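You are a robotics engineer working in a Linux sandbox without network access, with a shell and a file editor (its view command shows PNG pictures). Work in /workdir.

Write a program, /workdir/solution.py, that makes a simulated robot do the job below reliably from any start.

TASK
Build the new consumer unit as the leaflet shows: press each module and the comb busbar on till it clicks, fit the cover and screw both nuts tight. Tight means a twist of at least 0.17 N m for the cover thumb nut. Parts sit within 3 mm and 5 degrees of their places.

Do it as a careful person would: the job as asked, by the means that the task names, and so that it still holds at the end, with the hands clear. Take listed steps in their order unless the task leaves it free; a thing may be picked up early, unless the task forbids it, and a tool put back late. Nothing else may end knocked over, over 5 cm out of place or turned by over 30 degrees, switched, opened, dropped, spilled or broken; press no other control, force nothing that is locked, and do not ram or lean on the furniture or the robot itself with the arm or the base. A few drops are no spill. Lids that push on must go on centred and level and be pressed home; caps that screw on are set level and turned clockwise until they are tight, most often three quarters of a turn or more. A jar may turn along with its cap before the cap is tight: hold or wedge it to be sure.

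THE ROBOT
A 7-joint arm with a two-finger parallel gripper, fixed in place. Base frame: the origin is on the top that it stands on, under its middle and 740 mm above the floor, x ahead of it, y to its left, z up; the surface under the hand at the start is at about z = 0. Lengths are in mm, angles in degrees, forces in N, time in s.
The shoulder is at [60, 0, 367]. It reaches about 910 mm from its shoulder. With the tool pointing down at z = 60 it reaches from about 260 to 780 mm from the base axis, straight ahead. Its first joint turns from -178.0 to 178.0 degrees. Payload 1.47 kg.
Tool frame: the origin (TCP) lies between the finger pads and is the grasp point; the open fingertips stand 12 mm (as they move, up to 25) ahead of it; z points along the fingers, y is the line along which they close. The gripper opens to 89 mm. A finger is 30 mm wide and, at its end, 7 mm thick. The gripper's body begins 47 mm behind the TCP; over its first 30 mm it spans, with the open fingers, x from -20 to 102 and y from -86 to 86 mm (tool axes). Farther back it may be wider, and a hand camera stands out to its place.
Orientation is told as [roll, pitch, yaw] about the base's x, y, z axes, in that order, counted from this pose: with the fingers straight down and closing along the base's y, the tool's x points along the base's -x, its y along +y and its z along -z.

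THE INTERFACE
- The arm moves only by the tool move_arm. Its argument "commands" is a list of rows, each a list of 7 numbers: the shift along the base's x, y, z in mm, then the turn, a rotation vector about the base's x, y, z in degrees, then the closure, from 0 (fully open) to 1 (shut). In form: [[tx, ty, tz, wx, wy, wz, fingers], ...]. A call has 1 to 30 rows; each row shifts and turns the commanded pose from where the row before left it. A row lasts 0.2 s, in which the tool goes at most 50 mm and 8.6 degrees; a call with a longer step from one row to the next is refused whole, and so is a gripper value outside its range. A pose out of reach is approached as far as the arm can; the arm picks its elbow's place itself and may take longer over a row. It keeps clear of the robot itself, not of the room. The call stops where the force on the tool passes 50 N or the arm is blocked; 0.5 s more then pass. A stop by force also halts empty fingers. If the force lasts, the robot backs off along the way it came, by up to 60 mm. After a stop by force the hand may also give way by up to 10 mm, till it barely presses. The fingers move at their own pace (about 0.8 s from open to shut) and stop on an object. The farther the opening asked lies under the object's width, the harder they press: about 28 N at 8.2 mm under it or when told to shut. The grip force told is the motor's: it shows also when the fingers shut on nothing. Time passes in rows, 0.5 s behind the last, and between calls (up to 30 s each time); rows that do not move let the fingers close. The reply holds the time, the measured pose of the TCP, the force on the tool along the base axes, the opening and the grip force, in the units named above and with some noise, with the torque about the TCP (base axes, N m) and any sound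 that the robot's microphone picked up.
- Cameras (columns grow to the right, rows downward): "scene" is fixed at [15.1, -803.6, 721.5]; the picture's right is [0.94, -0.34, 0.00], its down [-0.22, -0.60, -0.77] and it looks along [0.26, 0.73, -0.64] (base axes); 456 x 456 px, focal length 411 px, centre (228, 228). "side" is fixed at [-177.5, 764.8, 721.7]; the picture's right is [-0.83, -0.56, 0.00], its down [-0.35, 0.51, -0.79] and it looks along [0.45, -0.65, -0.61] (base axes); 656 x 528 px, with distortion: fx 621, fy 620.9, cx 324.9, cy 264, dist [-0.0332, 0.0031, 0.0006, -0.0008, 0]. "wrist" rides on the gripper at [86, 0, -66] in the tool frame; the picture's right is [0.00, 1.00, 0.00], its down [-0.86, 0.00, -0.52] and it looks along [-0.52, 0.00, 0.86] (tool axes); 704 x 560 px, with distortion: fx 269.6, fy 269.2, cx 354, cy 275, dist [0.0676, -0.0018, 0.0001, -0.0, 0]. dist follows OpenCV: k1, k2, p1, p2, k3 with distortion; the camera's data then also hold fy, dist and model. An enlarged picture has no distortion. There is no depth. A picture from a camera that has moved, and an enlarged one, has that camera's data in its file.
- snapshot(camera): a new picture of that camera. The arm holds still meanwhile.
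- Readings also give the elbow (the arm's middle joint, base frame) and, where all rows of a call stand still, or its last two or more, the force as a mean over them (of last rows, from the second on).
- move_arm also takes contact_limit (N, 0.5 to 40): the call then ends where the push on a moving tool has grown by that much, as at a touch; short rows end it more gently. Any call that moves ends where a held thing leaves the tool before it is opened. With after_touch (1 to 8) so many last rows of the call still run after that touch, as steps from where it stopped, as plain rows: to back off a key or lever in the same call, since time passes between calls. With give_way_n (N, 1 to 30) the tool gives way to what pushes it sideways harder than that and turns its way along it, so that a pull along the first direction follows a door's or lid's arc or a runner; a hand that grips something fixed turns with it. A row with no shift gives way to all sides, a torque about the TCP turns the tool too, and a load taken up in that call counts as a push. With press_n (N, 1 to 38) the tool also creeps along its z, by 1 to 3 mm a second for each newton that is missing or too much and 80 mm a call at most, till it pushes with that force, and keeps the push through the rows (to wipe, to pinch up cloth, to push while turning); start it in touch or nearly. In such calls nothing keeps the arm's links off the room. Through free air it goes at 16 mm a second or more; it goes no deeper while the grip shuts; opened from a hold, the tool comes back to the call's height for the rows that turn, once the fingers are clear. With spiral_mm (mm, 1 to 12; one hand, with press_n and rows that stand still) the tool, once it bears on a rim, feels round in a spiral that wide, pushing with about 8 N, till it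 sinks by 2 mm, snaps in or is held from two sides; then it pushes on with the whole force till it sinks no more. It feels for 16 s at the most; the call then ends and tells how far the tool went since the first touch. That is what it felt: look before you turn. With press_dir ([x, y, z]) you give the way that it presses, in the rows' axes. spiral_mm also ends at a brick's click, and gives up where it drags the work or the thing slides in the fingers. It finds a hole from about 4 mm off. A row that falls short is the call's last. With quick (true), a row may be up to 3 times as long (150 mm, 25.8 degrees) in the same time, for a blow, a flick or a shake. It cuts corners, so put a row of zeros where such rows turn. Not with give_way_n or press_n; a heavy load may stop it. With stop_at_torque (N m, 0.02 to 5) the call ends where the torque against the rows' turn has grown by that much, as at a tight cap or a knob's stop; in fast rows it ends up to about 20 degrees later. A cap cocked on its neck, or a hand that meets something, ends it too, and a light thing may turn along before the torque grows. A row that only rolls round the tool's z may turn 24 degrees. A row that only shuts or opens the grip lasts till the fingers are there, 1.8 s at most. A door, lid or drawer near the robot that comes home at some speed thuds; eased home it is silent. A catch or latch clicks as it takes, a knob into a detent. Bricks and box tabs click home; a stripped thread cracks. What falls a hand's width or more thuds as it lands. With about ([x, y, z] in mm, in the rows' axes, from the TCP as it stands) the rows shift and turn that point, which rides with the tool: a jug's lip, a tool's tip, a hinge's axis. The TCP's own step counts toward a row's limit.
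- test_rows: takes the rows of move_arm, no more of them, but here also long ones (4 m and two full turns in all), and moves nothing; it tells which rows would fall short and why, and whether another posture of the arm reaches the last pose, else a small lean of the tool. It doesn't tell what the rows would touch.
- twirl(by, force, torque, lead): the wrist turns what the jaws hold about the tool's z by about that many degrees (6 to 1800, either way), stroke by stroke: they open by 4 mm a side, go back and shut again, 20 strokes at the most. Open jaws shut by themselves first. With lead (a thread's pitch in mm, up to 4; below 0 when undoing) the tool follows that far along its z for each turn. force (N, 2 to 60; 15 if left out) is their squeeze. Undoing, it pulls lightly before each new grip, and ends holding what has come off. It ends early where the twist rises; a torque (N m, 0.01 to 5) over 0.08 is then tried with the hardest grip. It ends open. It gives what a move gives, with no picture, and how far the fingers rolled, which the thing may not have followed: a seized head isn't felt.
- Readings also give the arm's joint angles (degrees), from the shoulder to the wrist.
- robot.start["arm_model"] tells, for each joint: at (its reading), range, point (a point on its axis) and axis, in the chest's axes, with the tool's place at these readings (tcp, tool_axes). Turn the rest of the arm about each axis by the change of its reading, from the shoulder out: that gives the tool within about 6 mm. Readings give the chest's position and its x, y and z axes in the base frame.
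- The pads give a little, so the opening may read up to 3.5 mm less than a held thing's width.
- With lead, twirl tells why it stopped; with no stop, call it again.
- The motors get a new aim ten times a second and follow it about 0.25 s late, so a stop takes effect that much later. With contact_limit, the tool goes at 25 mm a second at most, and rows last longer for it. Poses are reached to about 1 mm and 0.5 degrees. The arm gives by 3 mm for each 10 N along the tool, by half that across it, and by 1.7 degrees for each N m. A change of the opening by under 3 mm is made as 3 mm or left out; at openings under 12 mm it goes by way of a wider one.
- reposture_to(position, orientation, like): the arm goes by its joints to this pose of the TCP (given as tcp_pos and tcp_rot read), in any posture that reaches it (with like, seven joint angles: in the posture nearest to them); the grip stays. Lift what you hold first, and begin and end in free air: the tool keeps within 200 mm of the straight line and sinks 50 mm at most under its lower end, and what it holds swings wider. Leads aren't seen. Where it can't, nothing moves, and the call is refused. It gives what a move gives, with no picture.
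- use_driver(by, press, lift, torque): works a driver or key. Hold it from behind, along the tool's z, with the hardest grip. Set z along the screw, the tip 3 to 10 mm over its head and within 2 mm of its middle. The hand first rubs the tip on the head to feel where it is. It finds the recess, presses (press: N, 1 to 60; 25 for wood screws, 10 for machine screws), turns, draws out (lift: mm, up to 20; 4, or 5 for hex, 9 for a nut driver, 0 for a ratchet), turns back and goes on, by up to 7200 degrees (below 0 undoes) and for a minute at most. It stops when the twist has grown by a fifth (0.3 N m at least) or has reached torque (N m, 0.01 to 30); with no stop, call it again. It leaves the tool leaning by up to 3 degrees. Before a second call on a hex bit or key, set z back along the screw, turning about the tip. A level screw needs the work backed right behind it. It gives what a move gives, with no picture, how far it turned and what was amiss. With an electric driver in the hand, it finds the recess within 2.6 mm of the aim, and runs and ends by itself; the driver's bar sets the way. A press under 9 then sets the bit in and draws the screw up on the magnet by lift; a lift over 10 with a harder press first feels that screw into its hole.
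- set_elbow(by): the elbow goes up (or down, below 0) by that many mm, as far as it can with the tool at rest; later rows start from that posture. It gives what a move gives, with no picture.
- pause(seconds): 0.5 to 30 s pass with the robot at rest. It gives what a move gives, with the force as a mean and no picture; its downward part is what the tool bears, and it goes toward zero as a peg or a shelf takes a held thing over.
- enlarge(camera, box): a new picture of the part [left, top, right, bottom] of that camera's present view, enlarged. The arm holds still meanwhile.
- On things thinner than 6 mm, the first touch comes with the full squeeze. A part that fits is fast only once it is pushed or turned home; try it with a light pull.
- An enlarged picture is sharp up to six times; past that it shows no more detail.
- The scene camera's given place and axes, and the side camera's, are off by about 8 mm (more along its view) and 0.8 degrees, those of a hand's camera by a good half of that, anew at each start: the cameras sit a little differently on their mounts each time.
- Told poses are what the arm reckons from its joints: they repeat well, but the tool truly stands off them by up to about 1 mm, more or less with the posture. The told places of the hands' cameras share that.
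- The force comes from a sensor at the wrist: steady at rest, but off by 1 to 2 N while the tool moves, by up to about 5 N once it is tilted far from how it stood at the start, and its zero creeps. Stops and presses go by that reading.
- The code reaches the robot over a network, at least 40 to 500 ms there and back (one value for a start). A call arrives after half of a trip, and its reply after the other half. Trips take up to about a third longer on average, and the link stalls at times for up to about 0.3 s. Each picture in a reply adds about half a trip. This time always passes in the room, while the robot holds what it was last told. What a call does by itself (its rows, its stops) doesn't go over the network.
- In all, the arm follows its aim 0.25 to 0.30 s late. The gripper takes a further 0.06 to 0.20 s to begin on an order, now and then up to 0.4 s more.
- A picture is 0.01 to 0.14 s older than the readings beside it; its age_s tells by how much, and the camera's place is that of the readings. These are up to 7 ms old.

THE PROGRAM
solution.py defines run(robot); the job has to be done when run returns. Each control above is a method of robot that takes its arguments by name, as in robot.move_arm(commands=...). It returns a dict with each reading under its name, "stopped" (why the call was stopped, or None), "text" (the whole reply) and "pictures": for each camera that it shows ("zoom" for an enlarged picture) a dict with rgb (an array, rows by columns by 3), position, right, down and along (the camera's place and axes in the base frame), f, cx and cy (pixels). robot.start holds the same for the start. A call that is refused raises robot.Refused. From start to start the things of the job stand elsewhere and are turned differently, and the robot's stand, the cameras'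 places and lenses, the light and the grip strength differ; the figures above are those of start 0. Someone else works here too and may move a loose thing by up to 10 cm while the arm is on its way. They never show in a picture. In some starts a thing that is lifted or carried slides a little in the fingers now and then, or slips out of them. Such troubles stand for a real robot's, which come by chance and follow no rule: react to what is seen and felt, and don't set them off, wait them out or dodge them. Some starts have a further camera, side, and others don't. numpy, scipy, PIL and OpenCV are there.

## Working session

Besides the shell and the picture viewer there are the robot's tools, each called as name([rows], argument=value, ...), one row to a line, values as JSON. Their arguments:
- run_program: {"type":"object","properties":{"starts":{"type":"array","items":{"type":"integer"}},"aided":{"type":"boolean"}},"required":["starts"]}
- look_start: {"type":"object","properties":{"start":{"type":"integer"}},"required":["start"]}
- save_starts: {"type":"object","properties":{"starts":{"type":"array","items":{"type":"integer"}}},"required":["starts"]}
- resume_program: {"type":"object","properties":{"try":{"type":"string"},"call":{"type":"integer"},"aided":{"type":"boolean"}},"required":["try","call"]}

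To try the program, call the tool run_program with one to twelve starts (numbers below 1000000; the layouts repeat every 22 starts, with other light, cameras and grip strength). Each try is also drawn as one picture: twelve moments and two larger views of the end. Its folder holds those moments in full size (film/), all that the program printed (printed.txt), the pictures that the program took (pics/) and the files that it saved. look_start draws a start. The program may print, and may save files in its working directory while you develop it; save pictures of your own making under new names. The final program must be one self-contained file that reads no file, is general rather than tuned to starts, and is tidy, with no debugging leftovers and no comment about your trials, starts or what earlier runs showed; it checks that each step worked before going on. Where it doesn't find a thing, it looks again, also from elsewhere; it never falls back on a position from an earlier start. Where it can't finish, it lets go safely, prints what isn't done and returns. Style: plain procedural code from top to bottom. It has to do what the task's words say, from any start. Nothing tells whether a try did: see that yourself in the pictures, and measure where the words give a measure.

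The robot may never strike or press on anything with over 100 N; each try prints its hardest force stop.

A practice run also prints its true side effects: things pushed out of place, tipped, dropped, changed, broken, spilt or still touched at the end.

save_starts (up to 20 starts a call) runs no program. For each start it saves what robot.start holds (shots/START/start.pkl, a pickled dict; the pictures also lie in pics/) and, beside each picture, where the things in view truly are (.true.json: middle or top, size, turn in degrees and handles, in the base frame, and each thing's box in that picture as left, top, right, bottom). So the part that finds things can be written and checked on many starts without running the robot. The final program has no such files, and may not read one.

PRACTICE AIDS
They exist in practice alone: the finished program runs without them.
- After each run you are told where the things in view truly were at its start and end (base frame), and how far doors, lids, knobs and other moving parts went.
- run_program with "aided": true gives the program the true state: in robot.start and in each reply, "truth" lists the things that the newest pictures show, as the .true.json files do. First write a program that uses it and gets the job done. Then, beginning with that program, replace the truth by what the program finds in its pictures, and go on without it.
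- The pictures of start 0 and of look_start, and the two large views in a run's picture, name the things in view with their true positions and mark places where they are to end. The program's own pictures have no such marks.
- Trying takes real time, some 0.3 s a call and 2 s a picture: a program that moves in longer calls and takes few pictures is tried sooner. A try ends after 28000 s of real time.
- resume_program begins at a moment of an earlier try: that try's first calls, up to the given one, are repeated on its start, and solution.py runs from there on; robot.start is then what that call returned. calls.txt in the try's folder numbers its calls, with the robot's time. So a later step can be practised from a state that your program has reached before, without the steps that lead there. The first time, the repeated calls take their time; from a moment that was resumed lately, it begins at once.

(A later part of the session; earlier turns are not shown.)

```bash
cd /workdir && ls -la . src && wc -l src/*.py && cat build.sh
```

```text
.:
total 324
drwxr-xr-x  9 agent agent  4096 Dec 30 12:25 .
drwxr-xr-x 22 root  root   4096 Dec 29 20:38 ..
-rw-r--r--  1 agent agent   256 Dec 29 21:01 D0.npy
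-rwxr-xr-x  1 agent agent   131 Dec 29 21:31 build.sh
-rw-r--r--  1 agent agent  1520 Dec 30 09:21 cov.py
-rw-r--r--  1 agent agent   774 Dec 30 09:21 cov2.py
-rw-r--r--  1 agent agent  1107 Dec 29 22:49 crop.py
-rw-r--r--  1 agent agent   176 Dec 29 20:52 d0.npy
-rw-r--r--  1 agent agent  3430 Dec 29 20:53 dev.py
-rw-r--r--  1 agent agent  3795 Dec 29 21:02 dev2.py
-rw-r--r--  1 agent agent  4347 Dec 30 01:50 dev3.py
-rw-r--r--  1 agent agent  2232 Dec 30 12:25 e1.py
-rw-r--r--  1 agent agent  1315 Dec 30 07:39 fall.py
-rw-r--r--  1 agent agent   746 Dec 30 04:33 hov.py
-rw-r--r--  1 agent agent   784 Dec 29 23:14 ins.py
-rw-r--r--  1 agent agent   914 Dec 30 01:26 leaf.py
-rw-r--r--  1 agent agent   762 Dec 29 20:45 mont.py
-rw-r--r--  1 agent agent   865 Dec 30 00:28 moved.py
drwxr-xr-x  8 agent agent  4096 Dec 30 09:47 old
drwxr-xr-x  2 agent agent  4096 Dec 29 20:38 pics
-rw-r--r--  1 agent agent  1165 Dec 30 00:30 refind.py
-rw-r--r--  1 agent agent  1192 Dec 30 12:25 rt.py
drwxr-xr-x 87 agent agent  4096 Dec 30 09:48 runs
drwxr-xr-x 42 agent agent  4096 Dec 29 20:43 shots
-rwxr-xr-x  1 agent agent   267 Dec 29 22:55 show.sh
-rw-r--r--  1 agent agent 48193 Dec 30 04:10 sig.pkl
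-rw-r--r--  1 agent agent  2296 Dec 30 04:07 sig.py
-rw-r--r--  1 agent agent 85044 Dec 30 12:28 solution.py
drwxr-xr-x  2 agent agent  4096 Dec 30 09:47 src
-rw-r--r--  1 agent agent   378 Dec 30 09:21 st1.txt
-rw-r--r--  1 agent agent   668 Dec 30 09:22 st2.txt
drwxr-xr-x  3 agent agent  4096 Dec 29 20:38 start0
-rw-r--r--  1 agent agent  1271 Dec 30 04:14 stock.py
-rw-r--r--  1 agent agent   268 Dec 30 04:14 sub.py
-rw-r--r--  1 agent agent   673 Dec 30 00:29 sure.py
-rw-r--r--  1 agent agent   607 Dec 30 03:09 t1.py
-rw-r--r--  1 agent agent   568 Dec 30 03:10 t2.py
-rw-r--r--  1 agent agent  1837 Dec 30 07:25 t3.py
-rw-r--r--  1 agent agent   625 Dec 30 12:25 t4.py
-rw-r--r--  1 agent agent   795 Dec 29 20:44 tr.py
-rw-r--r--  1 agent agent 21571 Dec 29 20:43 truth.txt
drwxr-xr-x  2 agent agent  4096 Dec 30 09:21 v

src:
total 132
drwxr-xr-x 2 agent agent  4096 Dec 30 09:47 .
drwxr-xr-x 9 agent agent  4096 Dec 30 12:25 ..
-rw-r--r-- 1 agent agent  1676 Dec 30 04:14 a_head.py
-rw-r--r-- 1 agent agent 10135 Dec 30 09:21 b_models.py
-rw-r--r-- 1 agent agent  9079 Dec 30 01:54 c_vision.py
-rw-r--r-- 1 agent agent 12704 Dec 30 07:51 d_detect.py
-rw-r--r-- 1 agent agent 22740 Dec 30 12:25 e_plan.py
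-rw-r--r-- 1 agent agent  5394 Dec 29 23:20 f_motion.py
-rw-r--r-- 1 agent agent  5866 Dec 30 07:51 g_steps.py
-rw-r--r-- 1 agent agent 14003 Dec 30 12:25 h_job.py
-rw-r--r-- 1 agent agent  1181 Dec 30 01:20 y_exp.py
-rw-r--r-- 1 agent agent   989 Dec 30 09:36 y_res.py
-rw-r--r-- 1 agent agent   250 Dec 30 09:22 y_run.py
-rw-r--r-- 1 agent agent  3447 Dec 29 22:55 z_dev.py
-rw-r--r-- 1 agent agent  1369 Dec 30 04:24 z_drop.py
-rw-r--r-- 1 agent agent   361 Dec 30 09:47 z_slide.py
   63 src/a_head.py
  193 src/b_models.py
  170 src/c_vision.py
  222 src/d_detect.py
  369 src/e_plan.py
  111 src/f_motion.py
  120 src/g_steps.py
  323 src/h_job.py
   22 src/y_exp.py
   16 src/y_res.py
    7 src/y_run.py
   58 src/z_dev.py
   28 src/z_drop.py
   10 src/z_slide.py
 1712 total
#!/bin/sh
# build.sh [dev files...] : concatenates the sources into solution.py
cd /workdir; cat src/[a-h]_*.py "$@" > solution.py
```

```bash
cd /workdir && cat src/a_head.py src/b_models.py src/c_vision.py
```

```text
"""Build the consumer unit: eight modules, the comb busbar, the cover and two thumb nuts.

Every part is modelled by coloured boxes and cylinders. The models are found in the hand
camera's pictures, fitted to their edges, and used to plan grasps and clear paths.
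Lengths are in mm and angles in degrees; poses are 4 x 4 matrices in the base frame.
"""
import itertools

import cv2
import numpy as np
from scipy.spatial import ConvexHull
from scipy.spatial.transform import Rotation

things = {}   # everything in the room, by name, with its pose once that is known
state = {}    # the robot's last readings and the camera's calibration
SURE = 0.42   # the least score at which a thing counts as seen
PLAIN = 0.62  # the score that leaves no doubt


# ---------------------------------------------------------------- poses

def rot(x=0.0, y=0.0, z=0.0):
    return Rotation.from_rotvec([x, y, z], degrees=True).as_matrix()


def pose(R=np.eye(3), p=(0, 0, 0)):
    T = np.eye(4)
    T[:3, :3], T[:3, 3] = R, p
    return T


def shift(x=0.0, y=0.0, z=0.0):
    return pose(p=(x, y, z))


def turn(x=0.0, y=0.0, z=0.0):
    return pose(rot(x, y, z))


def inv(T):
    return np.linalg.inv(T)


def apply(T, points):
    return np.asarray(points, float) @ T[:3, :3].T + T[:3, 3]


def unit(v):
    return v / np.maximum(np.linalg.norm(v, axis=-1, keepdims=True), 1e-9)


def rotvec(R):
    return Rotation.from_matrix(R).as_rotvec(degrees=True)


def apart(A, B):
    """Distance and angle between two poses."""
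    return np.linalg.norm(A[:3, 3] - B[:3, 3]), np.linalg.norm(rotvec(A[:3, :3] @ B[:3, :3].T))


def heading(T):
    return np.degrees(np.arctan2(T[1, 0], T[0, 0]))


# ---------------------------------------------------------------- models

BLANK = 'blanking module'
# Along the rail: each module's place, its ways and its toggle's colour.
MODULES = {'isolator': (-72, 2, 'red'), 'earth leakage breaker': (-36, 2, 'black'), 'purple breaker': (-9, 1, 'purple'),
           'blue breaker': (9, 1, 'blue'), 'orange breaker': (27, 1, 'orange'), 'yellow breaker': (45, 1, 'yellow'),
           'green breaker': (63, 1, 'green'), BLANK: (81, 1, None)}
NUTS, PITCH = {'left nut': -113, 'right nut': 113}, 1.0
PAINTS = {'wood': (128, 107, 85), 'pine': (165, 137, 102), 'groove': (70, 55, 40), 'white': (178, 177, 177), 'black': (50, 50, 52), 'slate': (76, 77, 83),
          'grey': (124, 128, 134), 'brass': (175, 145, 75), 'copper': (125, 75, 55), 'handle': (85, 108, 133),
          'red': (185, 75, 75), 'purple': (112, 82, 150), 'blue': (75, 108, 180), 'orange': (190, 112, 62),
          'yellow': (210, 195, 80), 'green': (68, 122, 82)}
PAINT = {name: i for i, name in enumerate(PAINTS)}
RGB = np.array(list(PAINTS.values()), float)
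TOGGLES = {name: PAINT[colour] for name, (_, _, colour) in MODULES.items() if colour}


def box(x, y, z, paint='white', round_=False):
    """One row of a shape. A range is (from, to), or one number for plus and minus that."""
    x, y, z = (sorted(r) if np.ndim(r) else (-r, r) for r in (x, y, z))
    return np.array([x[0], y[0], z[0], x[1], y[1], z[1], PAINT[paint], round_], float)


def disc(x, y, radius, z, paint):
    return box((x - radius, x + radius), (y - radius, y + radius), z, paint, True)


def module_shape(ways, colour):
    half = 9 * ways - 0.2
    body = 'white' if colour else 'grey'
    rows = [box(half, 43, (5, 45.9), body), box(half, (-43, -18.2), (0, 5), body), box(half, (18.2, 43), (0, 5), body),
            box(half, 22.5, (45.9, 65.8), body)]
    if colour:
        rows += [box(half - 2.3, (-15.2, -4.8), (65.8, 74.1), colour), box(half - 0.6, (12, 21), (65.8, 66.1), colour),
                 box(half - 1.6, (-22.8, -22.5), (52.2, 63.3), colour)]
        for x in 18 * np.arange(ways) - 9 * (ways - 1):
            rows += [box((x - 4.4, x + 4.4), (-36.5, -33.3), (45.9, 46), 'black'), disc(x, 33, 4, (45.9, 46), 'grey'),
                     box((x - 4.5, x + 4.5), (-43.2, -43), (2, 7), 'black')]
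    return np.array(rows)


def unit_shape():
    rows = [box(154, 94, (0, 18), 'wood'), box(130, 73.9, (18, 25.8), 'white'), box(91, 17.5, (25.8, 33.5), 'white')]
    rows += [box((x - 5.5, x + 5.5), 2.5, (33.5, 33.6), 'slate') for x in np.arange(-81, 82, 18)]
    for s, colour in ((-1, 'blue'), (1, 'green')):
        rows += [box(126.4, (67 * s, 70.3 * s), (25.8, 37), 'white'), box((123 * s, 126.4 * s), 70.3, (25.8, 37), 'white'),
                 box((90.8 * s, 97.7 * s), 15.8, (25.8, 51), 'slate'),
                 disc(113 * s, 0, 7, (25.8, 88.8), 'white'), disc(113 * s, 0, 3, (88.8, 103), 'white'),
                 box((13 * s, 87 * s), (53.8, 62.3), (25.8, 33.5), colour),
                 box((15.2 * s, 84.9 * s), (56, 61), (33.5, 40.3), 'brass'),
                 disc(143 * s, 83, 7.2, (18, 18.4), 'white'), disc(143 * s, -83, 7.2, (18, 18.4), 'white')]
    return np.array(rows)


def cover_shape():
    rows = [box(85.5, (38.1, 53.8), (66.6, 81.2), 'handle')]
    for s in (-1, 1):
        rows += [box(129.4, (23.2 * s, 73.4 * s), (63, 66.6), 'white'), box((91 * s, 129.4 * s), 23.2, (63, 66.6), 'white'),
                 box(129.4, (71 * s, 73.4 * s), (0, 63), 'white'), box((127 * s, 129.4 * s), 71, (0, 63), 'white'),
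                 disc(113 * s, 0, 3.9, (66.8, 67), 'black')]
    edges = [-90, -54, -18, 0, 18, 36, 54, 72, 90]
    paints = ['red', 'black', 'purple', 'blue', 'orange', 'yellow', 'green', 'grey']
    rows += [box((a + 1.45, b - 1.45), (-44.4, -31), (67.2, 67.5), p) for a, b, p in zip(edges, edges[1:], paints)]
    return np.array(rows)


def busbar_shape():
    rows = [box(52.8, 5.75, (8.3, 12.7), 'slate'), box(7.8, (-15.6, 3.9), (8.3, 22.3), 'slate')]
    return np.array(rows + [box((x - 3, x + 3), 0.55, (0, 8.3), 'copper') for x in np.arange(-45, 46, 18)])


def nut_shape():
    return np.array([disc(0, 0, 12.5, (7.6, 20.2), 'black'), disc(0, 0, 8.2, (0, 7.6), 'brass')])


def fingertip(gap):
    """How far the fingertips stand ahead of the TCP."""
    return np.sqrt(55 ** 2 - (gap / 2 - 8.9) ** 2) - 30


def hand_shape(gap):
    """The gripper in its tool frame; the last two rows are the camera and its strut."""
    finger = [(15, (0, 7.5), (-40, 0)), (9, (7, 13), (-40, -8)), (14.5, (0, 20), (-56, -37)),
              (7.5, (12, 36), (-72, -50)), (7.5, (20, 42), (-100, -66))]
    rows = [box(x, s * (gap / 2 + np.array(y)), fingertip(gap) + np.array(z), 'black') for x, y, z in finger for s in (-1, 1)]
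    return np.array(rows + [box((-24, 31), 52, (-80, -46), 'white'), box(38, 52, (-185, -80), 'white'),
                            box((-56, -30), 17, (-120, -82), 'black'), box((70, 106), 14, (-100, -63), 'black'),
                            box((37, 80), 6, (-125, -88), 'black')])


def bounds(shape):
    return np.array([shape[:, :3].min(0), shape[:, 3:6].max(0)])


def shifted(shape, offset):
    return shape + np.r_[offset, offset, 0, 0]


def corners(shape):
    return np.vstack([shape[:, list(columns)] for columns in itertools.product((0, 3), (1, 4), (2, 5))])


def middle(thing):
    return apply(thing['pose'], bounds(thing['shape']).mean(0))


def size_of(thing):
    return np.ptp(bounds(thing['shape']), axis=0).max()


def solid_rows(shape):
    return shape[(shape[:, 3:6] - shape[:, :3]).min(1) > 0.6]


def resting_poses(shape):
    """The poses in which a shape lies still on a level top, its middle over the origin; the steadiest first."""
    solid = solid_rows(shape)
    points = corners(solid)
    weight = np.average((solid[:, :3] + solid[:, 3:6]) / 2, 0, np.prod(solid[:, 3:6] - solid[:, :3], 1))
    rests = []
    for normal in np.unique(ConvexHull(points).equations[:, :3].round(6) + 0.0, axis=0):
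        R = Rotation.align_vectors([[0, 0, -1]], [normal])[0].as_matrix()
        around = (points - weight) @ R.T
        height = -around[:, 2].min()
        margin = -ConvexHull(around[around[:, 2] < 0.01 - height, :2]).equations[:, 2].max()
        if margin > 0.1 * height:
            centre = R @ bounds(shape).mean(0)
            rests.append((margin / height, pose(R, (-centre[0], -centre[1], height - (R @ weight)[2]))))
    return [T for _, T in sorted(rests, key=lambda rest: -rest[0])]


def make_thing(name, shape, paint, rests=None, solid=None):
    return {'name': name, 'shape': shape, 'paint': PAINT[paint], 'pose': None, 'opaque': True,
            'solid': solid_rows(shape) if solid is None else solid, 'rests': rests or resting_poses(shape)}


def make_parts():
    """The things to look for, by name. Modules may also stand in a slotted stand, the busbar in a grooved block."""
    raised = shift(z=8)
    sheet = np.array([box(210, (0, 306), (-3, 0), 'white')])
    prop = np.array([box(210, y, z, 'white') for y, z in (((0, 306), (-40, 0)), ((20, 250), (-100, 0)), ((50, 190), (-170, 0)))])
    block = np.array([box(60, y, (0, z), paint) for y, z, paint in (((-30.2, -2.2), 16, 'pine'), (2.2, 15.8, 'groove'), ((2.2, 19.8), 16, 'pine'))])
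    parts = [make_thing('unit', unit_shape(), 'white', [shift()]),
             make_thing('leaflet', sheet, 'white', [shift(y=-78, z=2) @ turn(x=59.2)], prop),
             make_thing('cover', cover_shape(), 'white', [shift()])]
    for name, (_, ways, colour) in MODULES.items():
        shape = module_shape(ways, colour)
        parts.append(make_thing(name, shape, 'white' if colour else 'grey', [raised] + resting_poses(shape)))
    parts.append(dict(make_thing('block', block, 'pine', [shift(y=5.2)]), opaque=False))
    parts.append(make_thing('busbar', busbar_shape(), 'slate', [raised] + resting_poses(busbar_shape())))
    for name in NUTS:
        parts.append(make_thing(name, nut_shape(), 'black', [shift(), shift(z=20.2) @ turn(x=180), shift(y=10, z=12.5) @ turn(x=90)]))
    return {part['name']: part for part in parts}


def add_fixture(name, rows, T=np.eye(4), opaque=True):
    """Add something to keep clear of. One that isn't opaque is a mere zone, which hides nothing in a picture."""
    things[name] = {'name': name, 'shape': np.array(rows), 'solid': np.array(rows), 'pose': T, 'opaque': opaque}


def obstacles(*skipped):
    return [thing for thing in things.values() if thing['pose'] is not None and not any(thing is other for other in skipped)]


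def scenery(*skipped):
    return [thing for thing in obstacles(*skipped) if thing['opaque']]


def clearance(shape, poses, things, limit=40.0):
    """The least gap between a shape and the things, for each pose of the shape; limit where it is wider."""
    poses = np.reshape(poses, (-1, 4, 4))
    gaps = np.full(len(poses), limit)
    half = (shape[:, 3:6] - shape[:, :3]) / 2
    centres = np.einsum('pij,nj->pni', poses[:, :3, :3], shape[:, :3] + half) + poses[:, None, :3, 3]
    for thing in things:
        R, solid = thing['pose'][:3, :3], thing['solid']
        local, (low, high) = (centres - thing['pose'][:3, 3]) @ R, bounds(solid)
        p, n = np.nonzero(np.linalg.norm(local - local.clip(low, high), axis=2) - np.linalg.norm(half, axis=1) < gaps[:, None])
        size = (solid[:, 3:6] - solid[:, :3]) / 2
        between = local[p, n][:, None] - solid[:, :3] - size
        rough = np.linalg.norm(np.maximum(np.abs(between) - size, 0), axis=2) - np.linalg.norm(half[n], axis=1)[:, None]
        k, m = np.nonzero(rough < gaps[p, None])
        if len(k):
            own = poses[:, :3, :3].transpose(0, 2, 1) @ R
            crossed = unit(np.cross(own[:, :, None], np.eye(3)) + 1e-6).reshape(-1, 9, 3)
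            axes = np.concatenate([own, np.broadcast_to(np.eye(3), own.shape), crossed], 1)
            spans, axes = np.abs(axes @ own.transpose(0, 2, 1))[p[k]], axes[p[k]]
            gap = (np.abs(axes @ between[k, m, :, None]) - np.abs(axes) @ size[m, :, None] - spans @ half[n[k], :, None])
            np.minimum.at(gaps, p[k], gap.max(1)[:, 0])
    return gaps



# ---------------------------------------------------------------- pictures and edge fitting

def cast(shape, origin, rays):
    """Where rays first meet a shape: distance (inf for a miss) and row."""
    rays = np.where(np.abs(rays) < 1e-9, 1e-9, rays)[:, None]
    a, b = (shape[:, :3] - origin) / rays, (shape[:, 3:6] - origin) / rays
    near, far = np.minimum(a, b), np.maximum(a, b)
    for i in np.flatnonzero(shape[:, 7]):
        centre, radius = (shape[i, :2] + shape[i, 3:5]) / 2 - origin[:2], (shape[i, 3] - shape[i, 0]) / 2
        flat = rays[:, 0, :2]
        square = (flat ** 2).sum(1)
        middle = flat @ centre / square
        spread = middle ** 2 - (centre @ centre - radius ** 2) / square
        root = np.sqrt(np.abs(spread)) * np.sign(spread)
        near[:, i, :2], far[:, i, :2] = (middle - root)[:, None], (middle + root)[:, None]
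    near, far = near.max(2), far.min(2)
    near[(near >= far) | (near < 0)] = np.inf
    return near.min(1), near.argmin(1)


def trace(things, origin, rays):
    """Distance, paint and index of the first thing on each ray; wood and -1 where there is none."""
    depth, paint, owner = np.full(len(rays), np.inf), np.zeros(len(rays), int), np.full(len(rays), -1)
    for k, thing in enumerate(things):
        shape, T = thing['shape'], thing['pose']
        low, high = shape[:, :3].min(0), shape[:, 3:6].max(0)
        centre = apply(T, (low + high) / 2) - origin
        close = np.flatnonzero(centre @ centre - (rays @ centre) ** 2 < ((high - low) ** 2).sum() / 4)
        if len(close):
            d, row = cast(shape, apply(inv(T), origin), rays[close] @ T[:3, :3])
            hit = d < depth[close]
            depth[close[hit]], paint[close[hit]], owner[close[hit]] = d[hit], shape[row[hit], 6], k
    return depth, paint, owner


def project(K, camera, points):
    local = (points - camera[:3, 3]) @ camera[:3, :3]
    return local[..., :2] / np.maximum(local[..., 2:], 1e-3) * K[[0, 1], [0, 1]] + K[:2, 2]


def outline(shape, eye, step):
    """Points along a shape's edges with their directions; eye sets the cylinders' flanks."""
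    points, tangents = [], []

    def line(a, b):
        length = np.linalg.norm(b - a)
        if length > 1.5:
            n = int(np.clip(length / step, 2, 30))
            points.append(a + (b - a) * ((np.arange(n) + 0.8) / (n + 0.6))[:, None])
            tangents.append(np.tile((b - a) / length, (n, 1)))

    for entry in shape:
        ends = entry[:6].reshape(2, 3)
        faces = [(0, 1) if size > 0.5 else (1,) for size in ends[1] - ends[0]]
        if entry[7]:
            centre, radius = ends.mean(0)[:2], (ends[1, 0] - ends[0, 0]) / 2
            angles = np.linspace(0, 2 * np.pi, max(10, int(6 * radius / step)), endpoint=False)
            c, s = np.cos(angles), np.sin(angles)
            for z in ends[faces[2], 2]:
                points.append(np.c_[centre[0] + radius * c, centre[1] + radius * s, 0 * c + z])
                tangents.append(np.c_[-s, c, 0 * c])
            away = eye[:2] - centre
            if np.linalg.norm(away) > radius:
                for sign in (-1, 1):
                    angle = np.arctan2(away[1], away[0]) + sign * np.arccos(radius / np.linalg.norm(away))
                    flank = centre + radius * np.array([np.cos(angle), np.sin(angle)])
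                    line(np.r_[flank, ends[0, 2]], np.r_[flank, ends[1, 2]])
            continue
        for axis in range(3):
            for corner in itertools.product(*[(0,) if k == axis else faces[k] for k in range(3)]):
                a = ends[corner, [0, 1, 2]]
                b = a.copy()
                b[axis] = ends[1, axis]
                line(a, b)
    return np.vstack(points), np.vstack(tangents)


def visible_edges(view, camera, shape, T, others, step):
    """The model's edge points that show in a view, with the change of colour expected across each."""
    eye = camera[:3, 3]
    local, tangent = outline(shape, apply(inv(T), eye), step)
    points, tangent = apply(T, local), tangent @ T[:3, :3].T
    uv = project(view['K'], camera, points)
    height, width = view['image'].shape[:2]
    across = np.cross(unit(points - eye), tangent)
    keep = ((uv > 4).all(1) & (uv < (width - 5, height - 5)).all(1) & (np.linalg.norm(across, axis=1) > 0.25))
    local, points, tangent, across = local[keep], points[keep], tangent[keep], unit(across[keep])
    distance = np.linalg.norm(points - eye, axis=1)
    aside = np.maximum(0.3, 0.8 * distance / view['K'][0, 0])[:, None] * across
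    things = [{'shape': shape, 'pose': T}] + others
    (d0, p0, o0), (d1, p1, o1) = (trace(things, eye, unit(points + s * aside - eye)) for s in (-1, 1))
    slack = 1 + 6 * np.linalg.norm(aside, axis=1)
    keep = (p0 != p1) & (np.abs(np.minimum(d0, d1) - distance) < slack) & (np.where(d0 < d1, o0, o1) == 0)
    change = RGB[p1] - RGB[p0]
    change -= 0.75 * change.mean(1, keepdims=True)
    # Shadows on wood are as dark as slate, so there only the change of hue counts.
    by_hue, wood = (np.minimum(p0, p1) <= PAINT['pine']) & (np.maximum(p0, p1) == PAINT['slate']), unit(RGB[PAINT['wood']] * state['white'])
    change[by_hue] -= np.outer(change[by_hue] @ wood, wood)
    return local[keep], tangent[keep] @ T[:3, :3], unit(change[keep])


def match_edges(view, camera, T, edges, reach):
    """Search across each edge point for the expected change of colour, up to reach mm either way.

    Gives each point's pixel normal, the offset found along it in pixels, and that find's strength.
    """
    K, (local, tangent, change) = view['K'], edges
    points = apply(T, local)
    uv = project(K, camera, points)
    along = unit(project(K, camera, points + 0.1 * tangent @ T[:3, :3].T) - uv)
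    normal = np.c_[-along[:, 1], along[:, 0]]
    pixel = np.linalg.norm(points - camera[:3, 3], axis=1) / K[0, 0]
    stride = np.maximum(0.5, reach / pixel / 10)
    offsets = stride[:, None] * np.arange(-12, 13)
    profile = 0
    for slide in (-1.5, 0, 1.5):
        at = ((uv + slide * along)[:, None] + offsets[..., None] * normal[:, None]).astype(np.float32)
        colours = cv2.remap(view['image'], at[..., 0], at[..., 1], cv2.INTER_LINEAR, borderMode=cv2.BORDER_REPLICATE)
        profile = profile + (colours * change[:, None]).sum(2) / 3
    slope = profile[:, 3:-1] - profile[:, 1:-3] + 0.5 * (profile[:, 4:] - profile[:, :-4])
    best = 1 + np.argmax((slope * np.exp(-0.5 * (np.arange(-10, 11) / 8) ** 2))[:, 1:-1], 1)
    every = np.arange(len(best))
    for _ in range(2):
        best = np.clip(best + np.argmax([slope[every, best + k] for k in (-1, 0, 1)], 0) - 1, 1, 19)
    a, b, c = (slope[every, best + k] for k in (-1, 0, 1))
    fraction = np.clip(0.5 * (a - c) / np.minimum(a - 2 * b + c, -1e-6), -1, 1)
    return normal, (best - 10 + fraction) * stride, np.where((b >= a) & (b >= c), b, 0), pixel


def camera_of(view):
    return view['told'] @ state['mount']


def fit(thing, views, others, slack, reaches, axes=np.eye(3), mount_slack=(1e-4, 1e-4)):
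    """Move a thing onto its edges in the views. Gives its pose, the share of edges found, and the camera's mount.

    slack: how far it may shift along and turn about the given axes. mount_slack frees the camera's mount as well.
    """
    shape, start, centre = thing['shape'], thing['pose'], middle(thing)
    step = max(2.0, size_of(thing) / 50)
    prior = np.diag(np.r_[slack, np.repeat(mount_slack, 3), np.full(3 * len(views), 0.3)] ** -2.0)
    x, edges = np.zeros(len(prior)), {}
    for n, reach in enumerate(list(reaches) + [reaches[-1]]):
        T = pose(rot(*axes @ x[3:6]), centre + axes @ x[:3]) @ shift(*-centre) @ start
        mount = state['mount'] @ pose(rot(*x[9:12]), x[6:9])
        H, g, found = prior.copy(), -prior @ x, [np.zeros(1)]
        for i, view in enumerate(views):
            camera = shift(*x[12 + 3 * i:15 + 3 * i]) @ view['told'] @ mount
            if n % 3 == 0:
                edges[i] = visible_edges(view, camera, shape, T, others + view['hand'], step)
            if not len(edges[i][0]):
                continue
            normal, offset, strength, pixel = match_edges(view, camera, T, edges[i], reach)
            points = apply(T, edges[i][0])
            local = apply(inv(camera), points)
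            seen = np.c_[normal, -(normal * local[:, :2]).sum(1) / local[:, 2]] / unit(local)[:, 2:]
            across = seen @ camera[:3, :3].T
            J = np.zeros((len(points), len(x)))
            J[:, :3], J[:, 3:6] = across @ axes, np.radians(np.cross(points - centre, across)) @ axes
            J[:, 6:9], J[:, 9:12], J[:, 12 + 3 * i:15 + 3 * i] = -seen, -np.radians(np.cross(local, seen)), -across
            error, noise = offset * pixel, 0.4 + 0.5 * pixel
            weight = np.clip((strength - 3) / 20, 0, 1) / (1 + (error / (0.3 * (reach + pixel))) ** 2) / noise ** 2
            H += J.T @ (J * weight[:, None])
            g += J.T @ (weight * error)
            found.append((strength > 5) & (np.abs(error) < noise))
        x += np.linalg.solve(H, g)
    return T, np.concatenate(found).mean(), mount
```

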